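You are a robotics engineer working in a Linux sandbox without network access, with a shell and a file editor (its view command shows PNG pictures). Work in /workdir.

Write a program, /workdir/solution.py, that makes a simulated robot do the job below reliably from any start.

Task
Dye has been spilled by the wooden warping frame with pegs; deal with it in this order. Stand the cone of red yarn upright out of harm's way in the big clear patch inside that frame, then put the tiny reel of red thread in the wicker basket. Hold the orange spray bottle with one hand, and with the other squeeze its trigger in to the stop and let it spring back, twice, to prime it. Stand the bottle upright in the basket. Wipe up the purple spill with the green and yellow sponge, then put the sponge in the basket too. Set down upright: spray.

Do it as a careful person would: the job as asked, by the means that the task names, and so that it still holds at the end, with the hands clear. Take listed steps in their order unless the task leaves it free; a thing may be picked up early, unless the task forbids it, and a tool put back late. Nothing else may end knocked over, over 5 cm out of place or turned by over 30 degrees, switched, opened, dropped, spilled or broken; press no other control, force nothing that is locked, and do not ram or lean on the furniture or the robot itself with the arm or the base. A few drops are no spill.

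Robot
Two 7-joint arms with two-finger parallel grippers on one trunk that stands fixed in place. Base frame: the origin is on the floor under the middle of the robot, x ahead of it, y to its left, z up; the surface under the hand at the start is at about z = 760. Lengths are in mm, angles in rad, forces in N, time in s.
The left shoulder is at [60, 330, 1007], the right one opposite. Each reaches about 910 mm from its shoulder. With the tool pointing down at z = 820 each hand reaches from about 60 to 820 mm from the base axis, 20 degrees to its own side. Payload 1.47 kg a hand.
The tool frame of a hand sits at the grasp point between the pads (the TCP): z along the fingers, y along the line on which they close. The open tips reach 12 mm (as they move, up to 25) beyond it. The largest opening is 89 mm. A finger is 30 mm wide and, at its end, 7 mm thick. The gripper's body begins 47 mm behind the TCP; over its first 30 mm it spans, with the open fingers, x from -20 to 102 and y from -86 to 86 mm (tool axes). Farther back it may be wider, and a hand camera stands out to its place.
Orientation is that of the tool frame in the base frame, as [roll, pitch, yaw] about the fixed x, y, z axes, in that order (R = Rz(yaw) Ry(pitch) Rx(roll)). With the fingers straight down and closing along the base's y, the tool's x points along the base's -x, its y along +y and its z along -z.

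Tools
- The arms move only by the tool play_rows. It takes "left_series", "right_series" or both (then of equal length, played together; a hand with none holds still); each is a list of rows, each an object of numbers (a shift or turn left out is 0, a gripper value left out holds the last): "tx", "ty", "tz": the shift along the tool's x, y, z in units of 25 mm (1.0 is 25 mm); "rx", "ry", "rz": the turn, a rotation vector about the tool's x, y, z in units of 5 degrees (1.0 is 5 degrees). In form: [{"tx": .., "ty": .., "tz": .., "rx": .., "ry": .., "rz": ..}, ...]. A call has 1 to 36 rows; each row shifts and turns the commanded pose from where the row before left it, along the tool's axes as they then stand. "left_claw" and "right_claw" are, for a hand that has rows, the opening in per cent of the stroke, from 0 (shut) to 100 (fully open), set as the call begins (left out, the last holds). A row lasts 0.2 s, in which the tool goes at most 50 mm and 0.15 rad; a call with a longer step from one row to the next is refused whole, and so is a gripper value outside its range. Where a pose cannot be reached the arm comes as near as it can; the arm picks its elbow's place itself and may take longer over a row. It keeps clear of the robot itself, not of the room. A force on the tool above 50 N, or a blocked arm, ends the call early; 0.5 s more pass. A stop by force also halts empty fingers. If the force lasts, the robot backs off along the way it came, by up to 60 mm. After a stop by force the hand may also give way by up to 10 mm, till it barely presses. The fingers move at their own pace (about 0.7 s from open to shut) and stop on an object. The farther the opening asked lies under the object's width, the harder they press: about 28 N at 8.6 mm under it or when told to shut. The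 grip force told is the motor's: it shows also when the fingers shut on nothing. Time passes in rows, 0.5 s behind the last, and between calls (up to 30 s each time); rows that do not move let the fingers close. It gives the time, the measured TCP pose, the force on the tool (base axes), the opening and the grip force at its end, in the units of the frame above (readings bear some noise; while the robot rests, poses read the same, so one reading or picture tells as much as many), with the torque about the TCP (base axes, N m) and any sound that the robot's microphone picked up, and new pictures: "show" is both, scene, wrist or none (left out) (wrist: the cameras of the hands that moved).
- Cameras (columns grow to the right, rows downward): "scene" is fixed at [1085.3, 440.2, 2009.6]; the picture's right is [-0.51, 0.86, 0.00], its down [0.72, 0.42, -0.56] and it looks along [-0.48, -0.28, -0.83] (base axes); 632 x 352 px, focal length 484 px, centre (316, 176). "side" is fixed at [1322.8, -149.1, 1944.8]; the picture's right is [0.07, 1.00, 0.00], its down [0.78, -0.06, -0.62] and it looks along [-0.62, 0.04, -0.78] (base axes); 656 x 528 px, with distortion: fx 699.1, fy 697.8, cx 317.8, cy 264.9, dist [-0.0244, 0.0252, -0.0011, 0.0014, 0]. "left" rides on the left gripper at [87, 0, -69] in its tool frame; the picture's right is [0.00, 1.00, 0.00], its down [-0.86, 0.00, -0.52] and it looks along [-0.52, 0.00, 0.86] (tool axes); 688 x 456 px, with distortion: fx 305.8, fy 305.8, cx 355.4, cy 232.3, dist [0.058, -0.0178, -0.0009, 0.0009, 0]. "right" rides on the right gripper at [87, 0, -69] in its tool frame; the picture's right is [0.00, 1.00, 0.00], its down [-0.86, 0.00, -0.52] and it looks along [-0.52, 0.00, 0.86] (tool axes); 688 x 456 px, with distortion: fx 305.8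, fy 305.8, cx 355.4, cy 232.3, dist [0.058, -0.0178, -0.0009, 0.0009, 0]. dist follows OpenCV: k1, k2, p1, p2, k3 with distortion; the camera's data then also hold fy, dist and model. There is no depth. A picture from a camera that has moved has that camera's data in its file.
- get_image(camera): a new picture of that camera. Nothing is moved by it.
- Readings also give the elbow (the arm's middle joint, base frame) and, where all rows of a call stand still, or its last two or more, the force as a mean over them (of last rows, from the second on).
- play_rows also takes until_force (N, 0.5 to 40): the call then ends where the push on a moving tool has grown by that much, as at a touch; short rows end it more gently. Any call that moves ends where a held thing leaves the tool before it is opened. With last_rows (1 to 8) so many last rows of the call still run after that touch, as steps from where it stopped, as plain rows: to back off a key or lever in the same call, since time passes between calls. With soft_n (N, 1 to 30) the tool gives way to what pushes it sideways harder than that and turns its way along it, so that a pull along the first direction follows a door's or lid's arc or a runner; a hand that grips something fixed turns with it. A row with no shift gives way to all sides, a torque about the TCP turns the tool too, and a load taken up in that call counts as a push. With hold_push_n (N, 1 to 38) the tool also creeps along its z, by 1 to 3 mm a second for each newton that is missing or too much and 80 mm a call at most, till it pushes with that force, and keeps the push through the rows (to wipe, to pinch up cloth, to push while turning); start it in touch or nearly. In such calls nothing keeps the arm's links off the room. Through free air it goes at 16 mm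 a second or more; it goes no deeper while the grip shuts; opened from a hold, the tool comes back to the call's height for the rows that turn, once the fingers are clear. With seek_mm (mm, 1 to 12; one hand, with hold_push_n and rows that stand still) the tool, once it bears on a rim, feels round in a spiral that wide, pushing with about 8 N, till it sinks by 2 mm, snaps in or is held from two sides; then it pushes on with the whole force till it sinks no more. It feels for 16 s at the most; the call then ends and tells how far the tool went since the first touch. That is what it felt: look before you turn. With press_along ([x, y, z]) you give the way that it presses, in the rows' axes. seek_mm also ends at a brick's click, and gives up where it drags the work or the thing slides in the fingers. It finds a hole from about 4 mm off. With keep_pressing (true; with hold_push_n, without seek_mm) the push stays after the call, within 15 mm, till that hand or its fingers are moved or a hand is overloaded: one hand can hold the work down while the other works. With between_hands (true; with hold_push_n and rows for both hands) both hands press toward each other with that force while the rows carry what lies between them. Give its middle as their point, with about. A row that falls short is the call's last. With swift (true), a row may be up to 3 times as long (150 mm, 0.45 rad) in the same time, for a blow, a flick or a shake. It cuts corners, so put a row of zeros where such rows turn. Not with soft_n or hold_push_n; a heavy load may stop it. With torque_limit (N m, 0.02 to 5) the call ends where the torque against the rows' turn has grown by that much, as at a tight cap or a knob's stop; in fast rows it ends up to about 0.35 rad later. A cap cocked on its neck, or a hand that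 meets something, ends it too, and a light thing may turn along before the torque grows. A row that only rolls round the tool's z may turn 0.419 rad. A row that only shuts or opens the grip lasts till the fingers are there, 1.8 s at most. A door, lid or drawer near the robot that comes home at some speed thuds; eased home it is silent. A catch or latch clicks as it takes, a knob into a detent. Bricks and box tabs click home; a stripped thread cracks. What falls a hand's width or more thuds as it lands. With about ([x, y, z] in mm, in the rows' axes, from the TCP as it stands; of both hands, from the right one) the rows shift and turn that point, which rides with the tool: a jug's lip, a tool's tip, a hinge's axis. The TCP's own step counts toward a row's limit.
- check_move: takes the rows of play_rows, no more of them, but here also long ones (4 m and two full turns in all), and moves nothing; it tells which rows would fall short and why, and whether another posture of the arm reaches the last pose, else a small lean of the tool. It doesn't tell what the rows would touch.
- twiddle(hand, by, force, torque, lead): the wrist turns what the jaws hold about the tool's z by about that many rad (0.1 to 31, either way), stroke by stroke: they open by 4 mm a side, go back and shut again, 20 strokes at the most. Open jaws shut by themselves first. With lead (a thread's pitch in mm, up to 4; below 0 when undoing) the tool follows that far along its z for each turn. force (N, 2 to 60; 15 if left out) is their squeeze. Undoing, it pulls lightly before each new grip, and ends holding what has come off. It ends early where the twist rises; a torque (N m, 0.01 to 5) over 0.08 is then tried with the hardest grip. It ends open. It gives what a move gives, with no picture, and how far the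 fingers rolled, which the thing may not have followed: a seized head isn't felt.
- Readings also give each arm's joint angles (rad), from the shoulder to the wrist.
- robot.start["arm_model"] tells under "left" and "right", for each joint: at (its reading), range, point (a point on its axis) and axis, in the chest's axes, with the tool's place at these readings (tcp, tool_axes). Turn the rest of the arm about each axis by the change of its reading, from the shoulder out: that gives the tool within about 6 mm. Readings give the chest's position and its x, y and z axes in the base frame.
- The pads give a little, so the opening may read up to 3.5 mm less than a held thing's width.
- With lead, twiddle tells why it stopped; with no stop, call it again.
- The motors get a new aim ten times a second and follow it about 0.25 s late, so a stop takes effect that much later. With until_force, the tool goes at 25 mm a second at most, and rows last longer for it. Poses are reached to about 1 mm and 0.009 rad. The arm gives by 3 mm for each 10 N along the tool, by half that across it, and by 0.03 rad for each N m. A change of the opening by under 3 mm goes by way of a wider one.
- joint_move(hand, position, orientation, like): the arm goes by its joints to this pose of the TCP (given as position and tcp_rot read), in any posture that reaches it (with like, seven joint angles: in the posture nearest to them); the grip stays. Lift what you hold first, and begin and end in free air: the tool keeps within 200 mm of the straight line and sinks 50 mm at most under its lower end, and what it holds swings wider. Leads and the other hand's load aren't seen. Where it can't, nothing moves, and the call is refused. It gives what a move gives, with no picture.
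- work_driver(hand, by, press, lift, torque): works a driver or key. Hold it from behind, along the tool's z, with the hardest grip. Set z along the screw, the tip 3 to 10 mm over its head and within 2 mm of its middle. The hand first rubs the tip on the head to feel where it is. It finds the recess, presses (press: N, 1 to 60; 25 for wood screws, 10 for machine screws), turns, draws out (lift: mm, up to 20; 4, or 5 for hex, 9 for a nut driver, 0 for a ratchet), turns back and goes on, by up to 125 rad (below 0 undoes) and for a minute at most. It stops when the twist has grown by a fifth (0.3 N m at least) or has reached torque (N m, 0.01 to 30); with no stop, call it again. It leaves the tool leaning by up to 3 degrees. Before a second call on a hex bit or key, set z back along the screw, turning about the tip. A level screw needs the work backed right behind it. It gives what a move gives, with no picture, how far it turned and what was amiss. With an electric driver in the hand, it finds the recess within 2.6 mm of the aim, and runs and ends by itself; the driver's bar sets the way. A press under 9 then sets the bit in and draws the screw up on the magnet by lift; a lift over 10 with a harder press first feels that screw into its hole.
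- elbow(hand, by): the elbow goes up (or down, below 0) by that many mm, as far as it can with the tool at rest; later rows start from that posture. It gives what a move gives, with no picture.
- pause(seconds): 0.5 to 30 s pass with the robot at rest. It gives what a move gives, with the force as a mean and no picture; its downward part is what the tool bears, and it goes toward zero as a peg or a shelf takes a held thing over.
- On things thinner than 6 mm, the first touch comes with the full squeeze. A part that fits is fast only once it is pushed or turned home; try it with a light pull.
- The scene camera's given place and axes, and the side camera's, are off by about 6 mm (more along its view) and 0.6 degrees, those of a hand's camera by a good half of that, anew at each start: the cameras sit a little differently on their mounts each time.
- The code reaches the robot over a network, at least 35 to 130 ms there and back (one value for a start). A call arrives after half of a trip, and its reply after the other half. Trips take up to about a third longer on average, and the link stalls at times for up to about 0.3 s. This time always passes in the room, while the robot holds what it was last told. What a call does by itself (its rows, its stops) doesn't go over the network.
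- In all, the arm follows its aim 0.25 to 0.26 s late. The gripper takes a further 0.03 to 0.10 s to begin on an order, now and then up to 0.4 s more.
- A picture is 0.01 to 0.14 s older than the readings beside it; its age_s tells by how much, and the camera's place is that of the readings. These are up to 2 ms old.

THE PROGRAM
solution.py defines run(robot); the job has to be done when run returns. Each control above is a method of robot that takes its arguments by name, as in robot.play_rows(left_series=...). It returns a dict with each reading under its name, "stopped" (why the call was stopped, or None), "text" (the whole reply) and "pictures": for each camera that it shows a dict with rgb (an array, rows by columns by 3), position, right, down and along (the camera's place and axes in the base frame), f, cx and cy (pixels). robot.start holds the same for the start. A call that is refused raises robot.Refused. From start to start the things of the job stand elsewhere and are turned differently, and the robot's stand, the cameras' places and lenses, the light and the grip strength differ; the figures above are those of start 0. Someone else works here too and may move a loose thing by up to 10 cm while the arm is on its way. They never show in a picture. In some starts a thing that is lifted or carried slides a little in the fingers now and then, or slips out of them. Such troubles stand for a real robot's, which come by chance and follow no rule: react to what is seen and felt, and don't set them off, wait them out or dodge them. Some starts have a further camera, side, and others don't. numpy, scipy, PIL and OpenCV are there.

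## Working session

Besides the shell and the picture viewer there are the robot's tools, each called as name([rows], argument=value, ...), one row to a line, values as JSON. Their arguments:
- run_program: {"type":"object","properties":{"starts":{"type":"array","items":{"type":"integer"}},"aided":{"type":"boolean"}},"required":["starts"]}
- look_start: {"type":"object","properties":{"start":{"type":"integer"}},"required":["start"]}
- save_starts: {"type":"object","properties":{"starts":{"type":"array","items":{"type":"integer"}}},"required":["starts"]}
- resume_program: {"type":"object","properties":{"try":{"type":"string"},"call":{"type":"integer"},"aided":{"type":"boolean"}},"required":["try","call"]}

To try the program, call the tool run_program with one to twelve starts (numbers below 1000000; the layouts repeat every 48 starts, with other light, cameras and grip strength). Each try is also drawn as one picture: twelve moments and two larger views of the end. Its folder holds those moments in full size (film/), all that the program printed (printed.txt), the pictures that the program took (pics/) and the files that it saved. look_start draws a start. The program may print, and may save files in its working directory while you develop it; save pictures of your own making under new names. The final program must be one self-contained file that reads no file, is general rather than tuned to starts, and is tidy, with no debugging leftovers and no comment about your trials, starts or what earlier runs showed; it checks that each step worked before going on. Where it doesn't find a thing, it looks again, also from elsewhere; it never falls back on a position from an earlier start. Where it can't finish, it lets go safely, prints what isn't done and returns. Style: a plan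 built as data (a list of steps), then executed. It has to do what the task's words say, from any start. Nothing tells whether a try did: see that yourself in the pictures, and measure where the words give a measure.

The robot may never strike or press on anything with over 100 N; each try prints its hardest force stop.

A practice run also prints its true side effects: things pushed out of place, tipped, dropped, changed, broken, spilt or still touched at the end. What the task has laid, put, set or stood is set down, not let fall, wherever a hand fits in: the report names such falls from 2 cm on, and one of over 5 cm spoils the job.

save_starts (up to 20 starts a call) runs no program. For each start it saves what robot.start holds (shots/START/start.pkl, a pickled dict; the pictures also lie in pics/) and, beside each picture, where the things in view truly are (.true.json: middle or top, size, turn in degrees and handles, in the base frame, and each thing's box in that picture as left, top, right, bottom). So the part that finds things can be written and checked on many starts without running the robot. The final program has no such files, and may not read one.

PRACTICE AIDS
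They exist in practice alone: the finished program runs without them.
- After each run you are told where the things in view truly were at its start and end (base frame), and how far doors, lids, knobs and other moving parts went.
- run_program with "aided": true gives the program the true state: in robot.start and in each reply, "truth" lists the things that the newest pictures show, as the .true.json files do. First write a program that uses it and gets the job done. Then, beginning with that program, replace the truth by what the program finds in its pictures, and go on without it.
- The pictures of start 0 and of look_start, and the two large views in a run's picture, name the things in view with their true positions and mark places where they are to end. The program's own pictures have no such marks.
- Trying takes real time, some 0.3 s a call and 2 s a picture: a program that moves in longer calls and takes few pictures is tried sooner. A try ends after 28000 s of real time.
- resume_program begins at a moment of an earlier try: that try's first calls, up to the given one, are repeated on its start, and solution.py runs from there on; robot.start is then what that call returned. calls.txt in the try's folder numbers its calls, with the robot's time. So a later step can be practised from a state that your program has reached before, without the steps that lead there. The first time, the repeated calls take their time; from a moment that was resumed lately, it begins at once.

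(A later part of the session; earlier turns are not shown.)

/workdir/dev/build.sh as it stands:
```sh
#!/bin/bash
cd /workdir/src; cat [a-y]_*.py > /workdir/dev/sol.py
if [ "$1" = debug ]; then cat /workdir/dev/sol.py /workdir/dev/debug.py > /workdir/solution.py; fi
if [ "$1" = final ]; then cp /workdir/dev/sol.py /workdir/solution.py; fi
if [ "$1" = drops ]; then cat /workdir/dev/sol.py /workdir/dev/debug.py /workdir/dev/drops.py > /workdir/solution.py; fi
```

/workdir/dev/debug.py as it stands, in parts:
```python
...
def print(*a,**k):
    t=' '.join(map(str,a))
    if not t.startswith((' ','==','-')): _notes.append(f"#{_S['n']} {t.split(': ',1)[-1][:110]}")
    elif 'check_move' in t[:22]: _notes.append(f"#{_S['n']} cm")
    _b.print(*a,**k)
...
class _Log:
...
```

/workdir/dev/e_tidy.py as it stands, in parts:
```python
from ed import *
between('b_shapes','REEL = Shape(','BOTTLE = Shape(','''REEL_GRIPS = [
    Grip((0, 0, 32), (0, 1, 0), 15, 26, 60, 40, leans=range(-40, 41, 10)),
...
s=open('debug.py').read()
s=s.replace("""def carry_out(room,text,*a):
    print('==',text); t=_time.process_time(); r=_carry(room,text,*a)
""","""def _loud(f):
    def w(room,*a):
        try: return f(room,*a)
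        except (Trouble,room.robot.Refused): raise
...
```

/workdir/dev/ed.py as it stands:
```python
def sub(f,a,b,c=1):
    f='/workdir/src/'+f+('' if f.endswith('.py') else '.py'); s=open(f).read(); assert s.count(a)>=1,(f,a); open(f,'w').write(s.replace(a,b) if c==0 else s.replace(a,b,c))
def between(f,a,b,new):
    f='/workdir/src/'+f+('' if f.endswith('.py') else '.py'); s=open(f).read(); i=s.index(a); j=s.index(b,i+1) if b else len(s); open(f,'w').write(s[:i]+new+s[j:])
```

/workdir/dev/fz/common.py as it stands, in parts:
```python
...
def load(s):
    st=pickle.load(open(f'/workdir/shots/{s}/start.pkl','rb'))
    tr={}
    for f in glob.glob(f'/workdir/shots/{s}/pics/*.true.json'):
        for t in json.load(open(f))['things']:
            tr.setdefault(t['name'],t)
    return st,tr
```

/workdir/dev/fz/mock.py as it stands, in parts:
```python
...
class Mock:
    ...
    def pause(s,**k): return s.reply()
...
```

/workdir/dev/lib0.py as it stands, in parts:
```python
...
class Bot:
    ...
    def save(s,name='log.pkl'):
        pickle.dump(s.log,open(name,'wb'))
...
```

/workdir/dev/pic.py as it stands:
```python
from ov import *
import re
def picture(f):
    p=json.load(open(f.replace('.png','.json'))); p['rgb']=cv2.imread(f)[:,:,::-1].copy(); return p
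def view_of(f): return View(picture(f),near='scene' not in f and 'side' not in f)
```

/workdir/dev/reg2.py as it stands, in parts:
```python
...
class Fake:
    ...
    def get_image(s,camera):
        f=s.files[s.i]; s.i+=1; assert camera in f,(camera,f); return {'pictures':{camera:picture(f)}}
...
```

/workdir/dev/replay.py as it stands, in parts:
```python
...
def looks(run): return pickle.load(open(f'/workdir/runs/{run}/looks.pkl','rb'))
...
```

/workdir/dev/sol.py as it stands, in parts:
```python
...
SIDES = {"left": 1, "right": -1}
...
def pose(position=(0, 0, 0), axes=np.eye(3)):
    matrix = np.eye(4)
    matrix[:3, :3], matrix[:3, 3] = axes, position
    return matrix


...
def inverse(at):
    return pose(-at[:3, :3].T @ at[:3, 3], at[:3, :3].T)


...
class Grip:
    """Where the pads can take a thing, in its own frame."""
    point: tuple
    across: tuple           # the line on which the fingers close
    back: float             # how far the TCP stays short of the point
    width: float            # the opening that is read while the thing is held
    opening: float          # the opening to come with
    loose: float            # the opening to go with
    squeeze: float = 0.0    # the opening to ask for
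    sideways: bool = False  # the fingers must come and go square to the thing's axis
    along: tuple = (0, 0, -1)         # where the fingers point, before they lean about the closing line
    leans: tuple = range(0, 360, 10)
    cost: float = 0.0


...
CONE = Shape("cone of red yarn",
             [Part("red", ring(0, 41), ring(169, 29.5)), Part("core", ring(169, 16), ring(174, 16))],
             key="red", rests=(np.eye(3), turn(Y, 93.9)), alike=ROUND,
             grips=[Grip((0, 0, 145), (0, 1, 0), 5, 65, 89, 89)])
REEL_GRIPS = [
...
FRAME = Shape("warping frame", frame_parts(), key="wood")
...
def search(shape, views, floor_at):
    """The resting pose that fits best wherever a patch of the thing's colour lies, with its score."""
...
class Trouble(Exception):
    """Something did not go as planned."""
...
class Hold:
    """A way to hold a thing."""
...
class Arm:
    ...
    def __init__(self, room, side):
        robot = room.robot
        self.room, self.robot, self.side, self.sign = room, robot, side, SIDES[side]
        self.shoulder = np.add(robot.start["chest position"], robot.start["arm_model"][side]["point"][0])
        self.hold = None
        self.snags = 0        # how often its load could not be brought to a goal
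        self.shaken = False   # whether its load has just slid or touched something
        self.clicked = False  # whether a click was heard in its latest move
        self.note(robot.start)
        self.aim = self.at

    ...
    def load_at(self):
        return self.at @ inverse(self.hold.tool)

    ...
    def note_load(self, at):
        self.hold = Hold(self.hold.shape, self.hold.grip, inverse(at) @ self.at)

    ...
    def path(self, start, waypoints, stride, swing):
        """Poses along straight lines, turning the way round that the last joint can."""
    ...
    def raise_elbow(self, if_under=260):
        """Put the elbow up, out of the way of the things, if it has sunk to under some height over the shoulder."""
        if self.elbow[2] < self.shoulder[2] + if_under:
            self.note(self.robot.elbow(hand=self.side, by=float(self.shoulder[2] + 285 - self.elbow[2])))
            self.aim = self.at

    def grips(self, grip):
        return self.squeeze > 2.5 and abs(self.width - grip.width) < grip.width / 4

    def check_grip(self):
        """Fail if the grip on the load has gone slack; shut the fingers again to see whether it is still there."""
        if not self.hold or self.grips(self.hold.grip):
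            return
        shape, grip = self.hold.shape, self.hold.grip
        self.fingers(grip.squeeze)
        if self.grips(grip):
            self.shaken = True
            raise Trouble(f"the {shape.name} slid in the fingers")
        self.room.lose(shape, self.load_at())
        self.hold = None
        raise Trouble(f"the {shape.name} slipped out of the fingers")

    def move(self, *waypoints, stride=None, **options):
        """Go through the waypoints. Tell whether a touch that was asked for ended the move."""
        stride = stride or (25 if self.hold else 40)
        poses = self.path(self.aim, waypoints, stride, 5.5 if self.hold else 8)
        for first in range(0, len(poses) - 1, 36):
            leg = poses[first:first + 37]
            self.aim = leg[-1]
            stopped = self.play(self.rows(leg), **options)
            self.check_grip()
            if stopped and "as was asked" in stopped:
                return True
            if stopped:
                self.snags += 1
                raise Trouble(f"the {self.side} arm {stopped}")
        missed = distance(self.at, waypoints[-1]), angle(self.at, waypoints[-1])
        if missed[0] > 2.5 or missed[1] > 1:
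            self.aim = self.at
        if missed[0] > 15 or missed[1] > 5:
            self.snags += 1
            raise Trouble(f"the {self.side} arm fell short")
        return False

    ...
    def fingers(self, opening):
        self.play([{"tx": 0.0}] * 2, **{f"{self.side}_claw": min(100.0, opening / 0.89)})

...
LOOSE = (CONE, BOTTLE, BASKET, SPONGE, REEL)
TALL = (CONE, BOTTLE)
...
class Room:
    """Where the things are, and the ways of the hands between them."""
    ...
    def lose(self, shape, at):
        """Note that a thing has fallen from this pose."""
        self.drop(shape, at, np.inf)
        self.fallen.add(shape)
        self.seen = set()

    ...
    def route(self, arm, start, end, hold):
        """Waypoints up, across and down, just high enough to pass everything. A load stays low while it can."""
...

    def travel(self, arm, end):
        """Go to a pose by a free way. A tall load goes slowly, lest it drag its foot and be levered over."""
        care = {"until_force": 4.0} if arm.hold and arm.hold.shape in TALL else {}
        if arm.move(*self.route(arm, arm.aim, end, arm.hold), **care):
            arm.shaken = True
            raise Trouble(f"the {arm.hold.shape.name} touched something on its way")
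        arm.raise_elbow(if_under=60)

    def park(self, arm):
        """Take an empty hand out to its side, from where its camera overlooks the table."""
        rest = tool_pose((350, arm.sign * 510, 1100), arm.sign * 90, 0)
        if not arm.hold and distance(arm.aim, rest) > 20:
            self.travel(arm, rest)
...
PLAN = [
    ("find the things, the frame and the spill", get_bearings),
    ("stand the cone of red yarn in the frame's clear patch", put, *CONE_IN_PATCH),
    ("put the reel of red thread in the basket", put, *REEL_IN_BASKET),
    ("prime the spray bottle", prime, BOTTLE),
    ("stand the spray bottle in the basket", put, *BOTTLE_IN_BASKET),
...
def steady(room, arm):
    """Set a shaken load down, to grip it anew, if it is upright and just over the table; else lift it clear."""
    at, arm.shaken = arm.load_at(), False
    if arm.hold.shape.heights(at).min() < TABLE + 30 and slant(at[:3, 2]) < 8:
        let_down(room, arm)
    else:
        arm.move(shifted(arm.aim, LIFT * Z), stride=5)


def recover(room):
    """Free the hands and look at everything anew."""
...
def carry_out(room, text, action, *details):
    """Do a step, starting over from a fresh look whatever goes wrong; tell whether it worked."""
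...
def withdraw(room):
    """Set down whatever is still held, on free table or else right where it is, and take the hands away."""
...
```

View /workdir/dev/r.png

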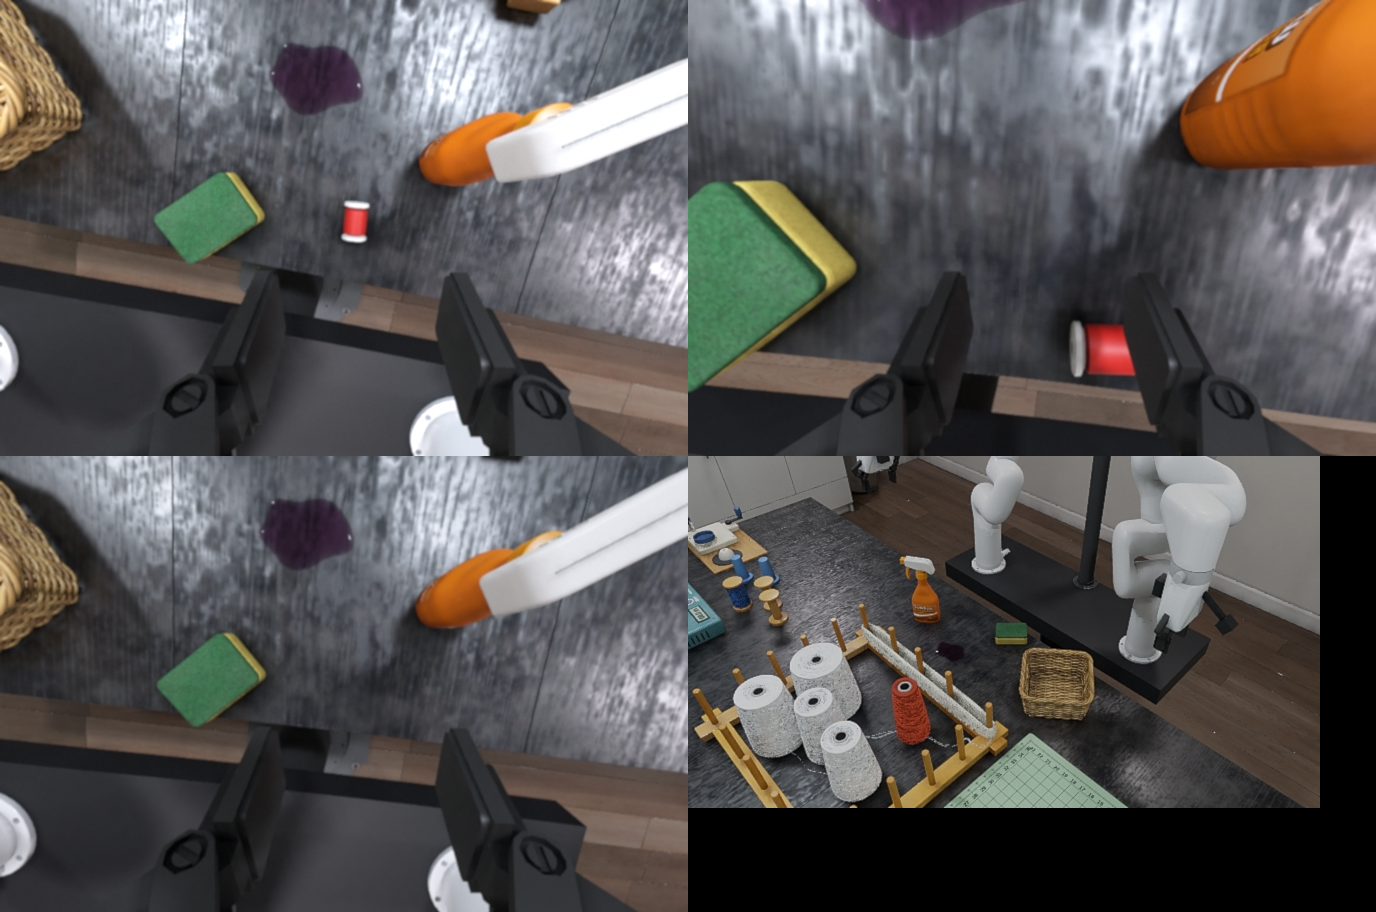

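```bash
cd /workdir; ls runs/042_start301/pics | grep png | tr '\n' ' '; python3 - <<'E'
from PIL import Image
import json,glob,numpy as np
d='runs/042_start301/pics/'
fs=sorted(glob.glob(d+'*_left.png'))
for f in fs:
    j=json.load(open(f[:-4]+'.json'))
    r,dn,al=map(np.array,(j['right'],j['down'],j['along']))
    z=-0.52*dn+0.86*al; x=-0.86*dn-0.52*al
    tcp=np.array(j['position'])-87*x+69*z
    print(f[-12:],np.round(tcp),'z',np.round(z,2),'tilt',round(np.degrees(np.arccos(-z[2]/np.linalg.norm(z)))))
sel=fs[6:15]+[f for f in sorted(glob.glob(d+'*_scene.png'))][4:7]
W,H=480,318
im=Image.new('RGB',(W*4,H*3))
for i,f in enumerate(sel):
    a=Image.open(f).convert('RGB'); a.thumbnail((W,H)); im.paste(a,((i%4)*W,(i//4)*H))
im.save('dev/r.png'); print([s[-13:] for s in sel])
E
cat dev/replay.py | head -30
```

```text
000_left.png 000_right.png 000_scene.png 000_side.png 007_scene.png 008_left.png 009_right.png 013_left.png 014_scene.png 016_scene.png 017_left.png 018_right.png 023_left.png 026_left.png 029_left.png 037_scene.png 038_left.png 039_right.png 043_scene.png 044_left.png 045_right.png 050_scene.png 051_left.png 052_right.png 056_scene.png 057_left.png 058_right.png 062_scene.png 063_left.png 064_right.png 068_scene.png 069_left.png 070_right.png 074_scene.png 075_left.png 076_right.png 080_scene.png 081_left.png 082_right.png 086_scene.png 087_left.png 088_right.png 092_scene.png 093_left.png 094_right.png 098_scene.png 099_left.png 100_right.png 000_left.png [ 379.  102. 1161.] z [-0.  0. -1.] tilt 0
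008_left.png [ 350.  508. 1100.] z [ 0.   -0.   -1.01] tilt 0
013_left.png [ 644.   53. 1056.] z [ 0.45 -0.22 -0.87] tilt 30
017_left.png [ 349.  509. 1100.] z [ 0.    0.   -1.01] tilt 0
023_left.png [ 503.   30. 1030.] z [ 0.44 -0.25 -0.87] tilt 30
026_left.png [502.  27. 954.] z [ 0.44 -0.25 -0.87] tilt 30
029_left.png [501.  27. 908.] z [ 0.44 -0.25 -0.87] tilt 30
038_left.png [ 606.   31. 1092.] z [ 0.44 -0.25 -0.87] tilt 30
044_left.png [ 618.   28. 1106.] z [ 0.43 -0.31 -0.85] tilt 32
051_left.png [743.  30. 964.] z [ 0.39 -0.67 -0.64] tilt 51
057_left.png [742.  29. 963.] z [ 0.39 -0.68 -0.63] tilt 51
063_left.png [741.  31. 964.] z [ 0.39 -0.68 -0.63] tilt 51
069_left.png [742.  30. 963.] z [ 0.39 -0.68 -0.63] tilt 51
075_left.png [742.  30. 964.] z [ 0.39 -0.68 -0.63] tilt 51
081_left.png [741.  29. 963.] z [ 0.39 -0.68 -0.63] tilt 51
087_left.png [740.  28. 961.] z [ 0.39 -0.68 -0.63] tilt 51
093_left.png [742.  30. 963.] z [ 0.39 -0.68 -0.63] tilt 51
099_left.png [742.  29. 962.] z [ 0.39 -0.68 -0.63] tilt 51
['/029_left.png', '/038_left.png', '/044_left.png', '/051_left.png', '/057_left.png', '/063_left.png', '/069_left.png', '/075_left.png', '/081_left.png', '037_scene.png', '043_scene.png', '050_scene.png']
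from pic import *
import sol
SH={s.name:s for s in (*LOOSE,FRAME)}
class Fake:
    class Refused(Exception): pass
    def __init__(s,run):
        s.start=load(int(run.split('start')[1])%48)[0]
        s.files=[f for f in sorted(glob.glob(f'/workdir/runs/{run}/pics/*.png')) if not os.path.basename(f).startswith('000_')]
        s.i=0
    def get_image(s,camera):
        f=s.files[s.i]; s.i+=1; assert camera in f,(camera,f); s.last=f
        return {'pictures':{camera:picture(f)}}
def looks(run): return pickle.load(open(f'/workdir/runs/{run}/looks.pkl','rb'))
def room_before(run,rec):
    r=Room(Fake(run)); r.robot.i=rec['first']
    r.at={SH[k]:v for k,v in rec['before'].items()}; r.range={k:rec.get("range",{}).get(k.name,400) for k in r.at}
    for a,(at,w,e,h) in zip(r.arms,rec['arms']):
        a.at=a.aim=at; a.width=w; a.elbow=e
        if h: a.hold=Hold(SH[h[0]],SH[h[0]].grips[h[1]],h[2])
    return r
```

View /workdir/dev/r.png

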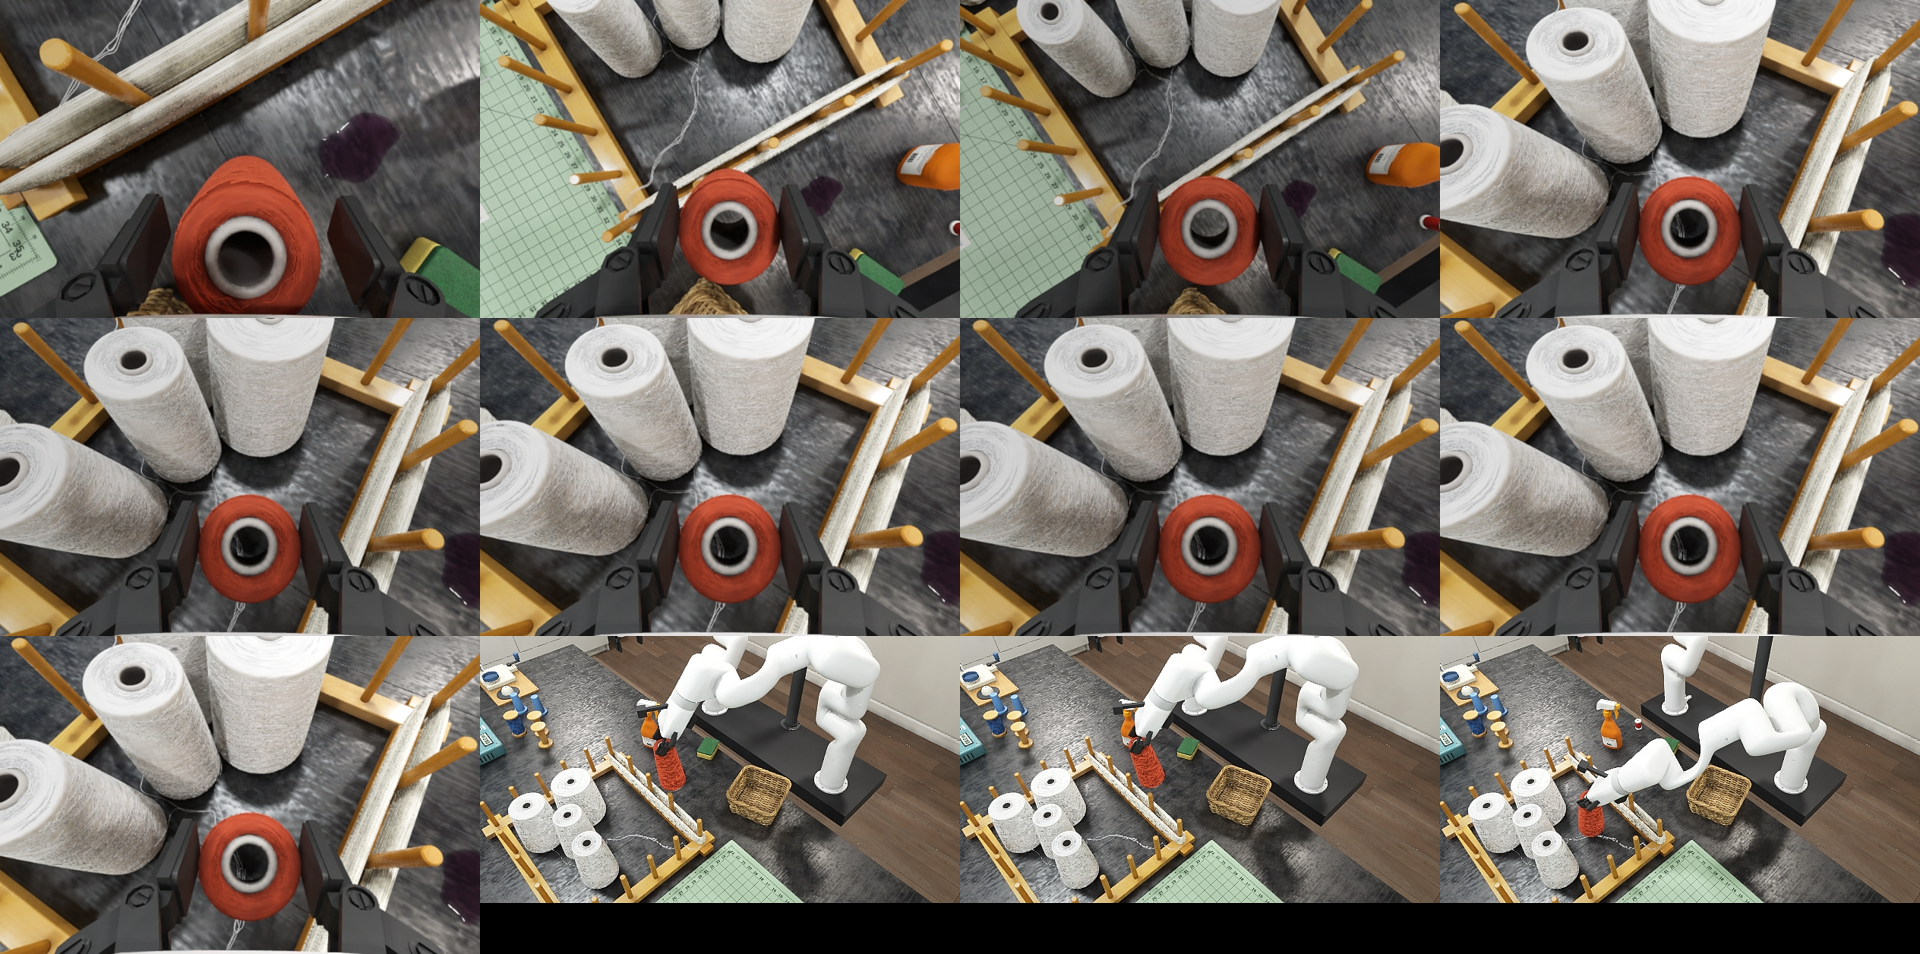

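```bash
cd /workdir; cat > solution.py <<'E'
import numpy as np, pickle
def run(robot):
    s=robot.start
    for k in s:
        if k.startswith('left') or k in('stopped',): print(k,s[k])
    for c in ('left','scene','side'):
        try:
            r=robot.get_image(camera=c)
            for t in r.get('truth') or []:
                if t['name'] in('small yarn cone',): print(c,t)
        except Exception as e: print(e)
    r=robot.pause(seconds=0.6); print(r['left_contact_force'],r['left_moment'])
E
```

```text
(no output)
```

resume_program(try="runs/042_start301", call=46, aided=true)

```text
start 301: the program ran to its end; ended at 87 s after 4 calls; force stops 0; side effects: feed cone is still touched; sponge was laid on the spill, not wiped over it; picture: runs/044_start301/film.png
truly, at the start (base frame, mm): small yarn cone middle [500.0, 30.0, 847.0], turned -90.0 degrees; space inside the warping board top [750.0, 70.0, 760.0], turned -90.0 degrees; thread spool middle [296.0, -312.0, 781.0], turned 29.0 degrees; wicker basket middle [361.0, 218.0, 805.0], turned -72.0 degrees; stain remover spray middle [441.0, -292.0, 872.0], turned -65.0 degrees; stain remover spray trigger middle [428.0, -265.0, 940.0], turned to -0.0 degrees (shut 0.0, open 20.0); basket top [361.0, 218.0, 768.0], turned -72.0 degrees; sponge middle [301.0, -111.0, 776.0]; taut yarn hank middle [626.0, -50.0, 813.0], turned -90.0 degrees
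truly, at the end (base frame, mm): small yarn cone middle [749.0, 16.0, 851.0], turned -122.0 degrees; space inside the warping board top [750.0, 70.0, 760.0], turned -90.0 degrees; thread spool middle [296.0, -312.0, 781.0], turned 29.0 degrees; wicker basket middle [361.0, 218.0, 805.0], turned -72.0 degrees; stain remover spray middle [441.0, -292.0, 872.0], turned -65.0 degrees; stain remover spray trigger middle [428.0, -265.0, 940.0], turned to -0.0 degrees (shut 0.0, open 20.0); basket top [361.0, 218.0, 768.0], turned -72.0 degrees; sponge middle [301.0, -111.0, 776.0]; yarn end middle [755.0, 57.0, 770.0]; yarn end middle [762.0, 83.0, 769.0]; yarn snippet middle [738.0, 57.0, 763.0]; taut yarn hank middle [626.0, -50.0, 813.0], turned -90.0 degrees; yarn end middle [824.0, 37.0, 769.0]; yarn cone middle [915.0, 69.0, 847.0], turned -90.0 degrees; warping board middle [850.0, -51.0, 833.0], turned -90.0 degrees; yarn cone middle [907.0, -57.0, 847.0], turned -90.0 degrees
truly, parts that move: stain remover spray trigger turns from 0 (shut) to 20 (open) degrees: -0 at the start, -0 to -0 on the way, -0 at the end; yarn scale tare button slides from 0 (shut) to 2 (open) mm: -0 at the start, -0 to -0 on the way, -0 at the end
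stopped stopped in row 5 (left hand): the force on the tool changed by as much as was asked; the commanded pose now lies on the row's line, as far along as the tool got
left_position [742.1, 28.2, 949.7]
left_tcp_rot [-3.138, -0.895, -1.049]
left_contact_force [1.0, -0.3, -0.8]
left_moment [0.04, 0.07, 0.02]
left_gripper_width 58.6
left_grasp_force 27.4
left_joint angles [-0.183, 0.73, 0.691, 1.55, 0.518, 0.367, -1.264]
left_elbow [287.5, 339.0, 1197.6]
left joints allow a turn about the tool's z of [2.618, -4.538]
left {'name': 'small yarn cone', 'centre': [749.0, 15.0, 851.0], 'size': [82.0, 82.0, 174.0], 'yaw': -122.0, 'tilt': 9, 'foot_top_z': [757.0, 945.0]}
scene {'name': 'small yarn cone', 'centre': [749.0, 15.0, 851.0], 'size': [82.0, 82.0, 174.0], 'yaw': -122.0, 'tilt': 9, 'foot_top_z': [757.0, 945.0]}
side {'name': 'small yarn cone', 'centre': [750.0, 15.0, 851.0], 'size': [82.0, 82.0, 174.0], 'yaw': -122.0, 'tilt': 9, 'foot_top_z': [757.0, 945.0]}
[-0.6, -0.4, 0.7] [-0.05, 0.02, 0.0]
```

resume_program(try="runs/042_start301", call=28, aided=true)

```text
start 301: the program ran to its end; ended at 63 s after 4 calls; force stops 0; side effects: feed cone is still touched; sponge was laid on the spill, not wiped over it; picture: runs/045_start301/film.png
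truly, at the start (base frame, mm): small yarn cone middle [500.0, 30.0, 847.0], turned -90.0 degrees; space inside the warping board top [750.0, 70.0, 760.0], turned -90.0 degrees; thread spool middle [296.0, -312.0, 781.0], turned 29.0 degrees; wicker basket middle [361.0, 218.0, 805.0], turned -72.0 degrees; stain remover spray middle [441.0, -292.0, 872.0], turned -65.0 degrees; stain remover spray trigger middle [428.0, -265.0, 940.0], turned to -0.0 degrees (shut 0.0, open 20.0); basket top [361.0, 218.0, 768.0], turned -72.0 degrees; sponge middle [301.0, -111.0, 776.0]; taut yarn hank middle [626.0, -50.0, 813.0], turned -90.0 degrees
truly, at the end (base frame, mm): small yarn cone middle [595.0, 36.0, 979.0], turned -92.0 degrees; space inside the warping board top [750.0, 70.0, 760.0], turned -90.0 degrees; thread spool middle [296.0, -312.0, 781.0], turned 29.0 degrees; wicker basket middle [361.0, 218.0, 805.0], turned -72.0 degrees; stain remover spray middle [441.0, -292.0, 872.0], turned -65.0 degrees; stain remover spray trigger middle [428.0, -265.0, 940.0], turned to -0.0 degrees (shut 0.0, open 20.0); basket top [361.0, 218.0, 768.0], turned -72.0 degrees; sponge middle [301.0, -111.0, 776.0]; taut yarn hank middle [626.0, -50.0, 813.0], turned -90.0 degrees; yarn snippet middle [738.0, 55.0, 761.0]; yarn end middle [756.0, 57.0, 770.0]; yarn end middle [762.0, 82.0, 769.0]; yarn end middle [824.0, 37.0, 769.0]; yarn cone middle [836.0, -171.0, 847.0], turned -90.0 degrees; warping board middle [850.0, -51.0, 833.0], turned -90.0 degrees; yarn cone middle [915.0, 69.0, 847.0], turned -90.0 degrees
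truly, parts that move: stain remover spray trigger turns from 0 (shut) to 20 (open) degrees: -0 at the start, -0 to -0 on the way, -0 at the end; yarn scale tare button slides from 0 (shut) to 2 (open) mm: -0 at the start, -0 to -0 on the way, -0 at the end
stopped stopped in row 13 (left hand): the force on the tool changed by as much as was asked; the commanded pose now lies on the row's line, as far along as the tool got
left_position [606.5, 30.3, 1078.2]
left_tcp_rot [3.124, -0.524, -0.517]
left_contact_force [0.0, -1.0, -3.3]
left_moment [-0.14, 0.21, 0.05]
left_gripper_width 58.6
left_grasp_force 27.5
left_joint angles [0.134, 0.12, 0.379, 1.791, -0.03, 0.717, -0.005]
left_elbow [139.5, 300.0, 1291.6]
left joints allow a turn about the tool's z of [3.142, -2.967]
left {'name': 'small yarn cone', 'centre': [595.0, 35.0, 979.0], 'size': [82.0, 82.0, 174.0], 'yaw': -92.0, 'tilt': 6, 'foot_top_z': [887.0, 1071.0]}
scene {'name': 'small yarn cone', 'centre': [595.0, 35.0, 979.0], 'size': [82.0, 82.0, 174.0], 'yaw': -92.0, 'tilt': 6, 'foot_top_z': [887.0, 1071.0]}
side {'name': 'small yarn cone', 'centre': [595.0, 35.0, 979.0], 'size': [82.0, 82.0, 174.0], 'yaw': -92.0, 'tilt': 6, 'foot_top_z': [887.0, 1071.0]}
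[-1.8, -2.4, -2.1] [-0.47, 0.23, 0.01]
```

```bash
cd /workdir; diff -rq src dev/src_041 && echo "src unchanged"; cat > solution.py <<'E'
def run(robot):
    print(robot.start['left_position'])
    for i in range(7):
        r=robot.get_image(camera='left')
        print(r.get('clock'),[(t['centre'],t.get('yaw'),t.get('tilt')) for t in r.get('truth') or [] if t['name']=='thread spool'])
        robot.pause(seconds=0.5)
E
cp solution.py dev/probe.py; grep -h "cone\|'left_claw': 0\|'right_claw': 0" runs/040_*/printed.txt | grep -o "tilt [0-9]* w 6[0-9.]* g 2[0-9]" | awk '{print $2,$4}' | sort | uniq -c | sort -k2,2n -k3,3n | head -50
```

```text
src unchanged
      1 20 64.4
      1 30 63.0
      1 30 63.7
      2 30 64.0
      1 30 64.1
      1 30 64.2
      1 30 64.4
      1 40 63.7
      2 40 64.3
      1 40 64.4
      1 40 64.5
      1 40 64.6
```

resume_program(try="runs/042_start304", call=93, aided=true)

```text
start 304: the program ran to its end; ended at 195 s after 14 calls; force stops 0; side effects: sponge was laid on the spill, not wiped over it; picture: runs/046_start304/film.png
truly, at the start (base frame, mm): small yarn cone middle [437.0, 72.0, 847.0], turned -44.0 degrees; space inside the warping board top [750.0, 120.0, 760.0], turned -90.0 degrees; thread spool middle [354.0, -259.0, 781.0], turned 12.0 degrees; wicker basket middle [399.0, 277.0, 805.0], turned -51.0 degrees; stain remover spray middle [437.0, -234.0, 872.0], turned 125.0 degrees; stain remover spray trigger middle [454.0, -259.0, 940.0], turned to -0.0 degrees (shut 0.0, open 20.0); basket top [399.0, 277.0, 768.0], turned -51.0 degrees; sponge middle [310.0, 28.0, 776.0]; taut yarn hank middle [626.0, 0.0, 813.0], turned -90.0 degrees
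truly, at the end (base frame, mm): small yarn cone middle [739.0, 103.0, 848.0], turned -59.0 degrees; space inside the warping board top [750.0, 120.0, 760.0], turned -90.0 degrees; thread spool middle [338.0, -131.0, 774.0], turned 96.0 degrees; wicker basket middle [399.0, 277.0, 805.0], turned -51.0 degrees; stain remover spray middle [437.0, -234.0, 872.0], turned 125.0 degrees; stain remover spray trigger middle [454.0, -259.0, 940.0], turned to -0.0 degrees (shut 0.0, open 20.0); basket top [399.0, 277.0, 768.0], turned -51.0 degrees; sponge middle [310.0, 28.0, 776.0]; taut yarn hank middle [626.0, 0.0, 813.0], turned -90.0 degrees
truly, parts that move: stain remover spray trigger turns from 0 (shut) to 20 (open) degrees: -0 at the start, -0 to -0 on the way, -0 at the end
[330.5, -132.3, 852.6]
None [([338.0, -131.0, 774.0], 96.0, 90)]
None [([338.0, -131.0, 774.0], 96.0, 90)]
None [([338.0, -131.0, 774.0], 96.0, 90)]
None [([338.0, -131.0, 774.0], 96.0, 90)]
None [([338.0, -131.0, 774.0], 96.0, 90)]
None [([338.0, -131.0, 774.0], 96.0, 90)]
None [([338.0, -131.0, 774.0], 96.0, 90)]
```

```bash
cd /workdir; cp dev/final_041.py solution.py
```

```text
(no output)
```

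```bash
cd /workdir; cat > dev/q60.py <<'E'
import glob,re,numpy as np
calm=[]
for f in sorted(glob.glob('runs/0[234]*/printed.txt')):
    t=open(f).read()
    if '== stand the cone' not in t: continue
    t=t.split('== stand the cone')[1].split('\n== ')[0]
    w0=None; out=[]; ws=[]; big=False
    for l in t.split('\n'):
        m=re.search(r' w ([\d.]+) g (\d+)',l)
        if m:
            w,g=float(m[1]),int(m[2])
            if g>10 and 50<w<70:
                if w0 is None: w0=w; out.append(f'[{w}')
                elif abs(w-last)>0.25: out.append(f'{w-w0:+.1f}')
                ws.append(w-w0); last=w
            else:
                if w0 is not None: out.append(']')
                w0=None
        m=re.search(r'cone\*\S+ \S+ \S+( sl\d+)? e\[(.*?)\]( Tsl\d+)?',l)
        if m: out.append(f'e{m[2].split(",")[2].strip()}{m[3] or ""}')
        if 'refit' in l: out.append(l.strip().replace(' ',''))
    if ws and max(map(abs,ws))>0.45: print(f[5:-12],' '.join(out)[:200])
    elif ws: calm.append(max(map(abs,ws)))
print(len(calm),'calm',np.percentile(calm,[50,90,100]))
E
python3 dev/q60.py | tail -45; grep -n "load_fits\|note_load\|\.shaken\|Hold(" src/*.py
```

```text
020_start14 [64.4 -6.6 refitd[-20,5,-2]a5 e12 Tsl4 ]
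022_start38 [64.3 -2.8 ] [64.8 e1 Tsl3 ]
023_start35 [64.0 -2.4 ] [64.0 e1 ]
023_start38 [63.8 -0.7 e6 ]
023_start42 [64.0 -2.3 ] [64.3 e2 ]
024_start51 [64.4 ] [64.1 -1.5 e10 ]
024_start53 [64.1 -1.4 e3 ]
025_start61 [64.7 ] [61.3 refitd[4,-2,-19]a0 e2 -1.7 e13 Tsl3 ]
025_start63 [64.1 -0.7 ]
025_start68 [64.4 -1.2 e7 ]
027_start128 [64.3 -0.8 e3 ]
028_start144 [64.4 -0.6 e1 ]
028_start150 [64.3 -2.2 ] [64.2 -1.7 e14 ]
029_start157 [63.6 -3.6 refitd[4,-2,-18]a0 e8 Tsl4 -3.9 e12 Tsl4 ]
029_start162 [64.2 -1.1 refitd[6,-4,10]a0 e10 ]
029_start163 [64.5 -2.8 ] [63.9 -2.0 ] [64.0 e0 ]
031_start167 [63.6 -0.5 ]
038_start1061 [63.8 -2.5 ] [64.5 -0.9 ]
039_start1049 [64.6 -1.0 refitd[4,-1,13]a0 -2.0 ]
040_start1001 [64.6 -0.6 refitd[5,-1,1]a0 ]
040_start1052 [64.0 -1.9 ] [64.4 ]
040_start1090 [64.3 -2.1 ] [64.3 ]
133 calm [0.  0.  0.4]
src/f_arm.py:37:        hold = Hold(shape, grip, pose(grip.point - grip.back * z, np.c_[np.cross(y, z), y, z]))
src/f_arm.py:54:        self.shaken = False   # whether its load has just slid or touched something
src/f_arm.py:69:    def load_fits(self, at, views):
src/f_arm.py:75:    def note_load(self, at):
src/f_arm.py:76:        self.hold = Hold(self.hold.shape, self.hold.grip, inverse(at) @ self.at)
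src/f_arm.py:183:            self.shaken = True
src/g_room.py:96:        shape, fits = arm.hold.shape, arm.load_fits(arm.load_at(), [view])
src/g_room.py:100:            arm.note_load(now)
src/g_room.py:219:            arm.shaken = True
src/h_carry.py:117:            arm.hold, arm.snags, arm.shaken = hold, 0, False
src/i_steps.py:157:    holder.note_load(at := shifted(seen, -camera_error))
src/i_steps.py:171:            holder.note_load(shifted(sight(room, holder, arm), -camera_error))
src/i_steps.py:179:    fits = [holder.load_fits(at, views)[-1] for at in poses]
src/i_steps.py:185:    holder.note_load(expected)
src/j_plan.py:24:    at, arm.shaken = arm.load_at(), False
src/j_plan.py:35:            if arm.hold and arm.shaken:
```

```bash
cd /workdir/dev; python3 - <<'E'
from ed import *
sub('b_shapes','''    leans: tuple = range(0, 360, 10)
''','''    leans: tuple = range(0, 360, 10)
    taper: float = 0.0      # how far the thing has slid for each mm by which the opening shrinks
''')
sub('b_shapes','grips=[Grip((0, 0, 145), (0, 1, 0), 5, 65, 89, 89)])','grips=[Grip((0, 0, 145), (0, 1, 0), 5, 65, 89, 89, taper=7.0)])')
sub('f_arm','''        self.hold = None
        self.snags = 0 ''','''        self.hold = None
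        self.held_at = 0.0    # the opening at which its load was placed last
        self.snags = 0 ''')
sub('f_arm','''        self.hold = Hold(self.hold.shape, self.hold.grip, inverse(at) @ self.at)
''','''        self.hold, self.held_at = Hold(self.hold.shape, self.hold.grip, inverse(at) @ self.at), self.width
''')
between('f_arm','    def check_grip(self):','    def move(self','''    def check_grip(self):
        """Fail if the load has slid or is gone; where the grip has gone slack, shut the fingers again to see which."""
        if not self.hold:
            return
        shape, grip = self.hold.shape, self.hold.grip
        if slack := not self.grips(grip):
            self.fingers(grip.squeeze)
        if not self.grips(grip):
            self.room.lose(shape, self.load_at())
            self.hold = None
            raise Trouble(f"the {shape.name} slipped out of the fingers")
        slide = grip.taper * (self.held_at - self.width)
        if slack or slide > 8:
            self.note_load(self.load_at() @ pose(-slide * Z))
            self.shaken = True
            raise Trouble(f"the {shape.name} slid in the fingers")

''')
sub('h_carry','arm.hold, arm.snags, arm.shaken = hold, 0, False','arm.hold, arm.held_at, arm.snags, arm.shaken = hold, arm.width, 0, False')
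between('g_room','    def travel(self, arm, end):','        arm.raise_elbow(if_under=60)','''    def travel(self, arm, end):
        """Go to a pose by a free way.

        A tall load goes slowly, lest it drag its foot and be levered over, and its grip is checked at the top.
        """
        way = self.route(arm, arm.aim, end, arm.hold)
        if not (arm.hold and arm.hold.shape in TALL):
            arm.move(*way)
        elif any(arm.move(*leg, until_force=4.0) for leg in (way[:2], way[2:])):
            arm.shaken = True
            raise Trouble(f"the {arm.hold.shape.name} touched something on its way")
''')
sub('j_plan','TABLE + 30 and slant','TABLE + 45 and slant')
E
cd ..; bash dev/build.sh debug; awk 'length>120' dev/sol.py; python3 - <<'E'
import pickle,sys
sys.path.insert(0,'/workdir/dev')
import numpy as np
L=pickle.load(open('/workdir/runs/043_start301/looks.pkl','rb'))
rec=[r for r in L if r['arms'][0][3]][0]
st=dict(before={k:v.tolist() for k,v in rec['before'].items()},range=rec['range'],tool=rec['arms'][0][3][2].tolist())
st['range']={k:float(v) for k,v in st['range'].items()}
open('/workdir/solution.py','a').write(f'''
_ST={st!r}
def run(robot):
    r=_Log(robot); r.start=dict(robot.start)
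    r.start['pictures']={{c:robot.get_image(camera=c)['pictures'][c] for c in ('scene','left','right')}}
    r.start.setdefault('arm_model',{{s:{{'point':[[60,330*k,0]]}} for s,k in SIDES.items()}})
    room=Room(r); SH={{s.name:s for s in (*LOOSE,FRAME)}}
    room.at={{SH[k]:np.array(v) for k,v in _ST['before'].items()}}; room.range={{SH[k]:v for k,v in _ST['range'].items()}}
    room.patch=np.array([739.,36,760]); room.dye=np.array([[480.,-100,760]])
    arm=room.arms[0]; arm.hold=Hold(CONE,CONE.grips[0],np.array(_ST['tool'])); arm.held_at=64.4
    try: arm.check_grip()
    except Trouble as e: print(e)
    recover(room)
    carry_out(room,*PLAN[1]); withdraw(room)
    _b.print('-'*2560); _b.print(' | '.join(_notes)[:900])
''')
E
```

```text
(no output)
```

resume_program(try="runs/042_start301", call=28, aided=true)

```text
start 301: the program ran to its end; ended at 167 s after 72 calls; force stops 0; side effects: feed cone was dropped, not set down; sponge was laid on the spill, not wiped over it; small yarn cone was let fall 15 cm into its place; picture: runs/047_start301/film.png
truly, at the start (base frame, mm): small yarn cone middle [500.0, 30.0, 847.0], turned -90.0 degrees; space inside the warping board top [750.0, 70.0, 760.0], turned -90.0 degrees; thread spool middle [296.0, -312.0, 781.0], turned 29.0 degrees; wicker basket middle [361.0, 218.0, 805.0], turned -72.0 degrees; stain remover spray middle [441.0, -292.0, 872.0], turned -65.0 degrees; stain remover spray trigger middle [428.0, -265.0, 940.0], turned to -0.0 degrees (shut 0.0, open 20.0); basket top [361.0, 218.0, 768.0], turned -72.0 degrees; sponge middle [301.0, -111.0, 776.0]; taut yarn hank middle [626.0, -50.0, 813.0], turned -90.0 degrees
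truly, at the end (base frame, mm): small yarn cone middle [733.0, 37.0, 847.0], turned -111.0 degrees; space inside the warping board top [750.0, 70.0, 760.0], turned -90.0 degrees; thread spool middle [296.0, -312.0, 781.0], turned 29.0 degrees; wicker basket middle [361.0, 218.0, 805.0], turned -72.0 degrees; stain remover spray middle [441.0, -292.0, 872.0], turned -65.0 degrees; stain remover spray trigger middle [428.0, -265.0, 940.0], turned to -0.0 degrees (shut 0.0, open 20.0); basket top [361.0, 218.0, 768.0], turned -72.0 degrees; sponge middle [301.0, -111.0, 776.0]
truly, parts that move: stain remover spray trigger turns from 0 (shut) to 20 (open) degrees: -0 at the start, -0 to -0 on the way, -0 at the end
-------------------------------------------------------------------------------------------------------------------------------------------------------------------------------------------------------------------------------------------------------------------------------------------------------------------------------------------------------------------------------------------------------------------------------------------------------------------------------------------------------------------------------------------------------------------------------------------------------------------------------------------------------------------------------------------------------------------------------------------------------------------------------------------------------------------------------------------------------------------------------------------------------------------------------------------------------------------------------------------------------------------------------------------------------------------------------------------------------------------------------------------------------------------------------------------------------------------------------------------------------------------------------------------------------------------------------------------------------------------------------------------------------------------------------------------------------------------------------------------------------------------------------------------------------------------------------------------------------------------------------------------------------------------------------------------------------------------------------------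-------------------------------------------------------------------------------------------------------------------------------------------------------------------------------------------------------------------------------------------------------------------------------------------------------------------------------------------------------------------------------------------------------------------------------------------------------------------------------------------------------------------------------------------------------------------------------------------------------------------------------------------------------------------------------------------------------
#0 the cone of red yarn slid in the fingers | #8 the cone of red yarn slipped out of the fingers | #30 the cone of red yarn slipped out of the fingers
```

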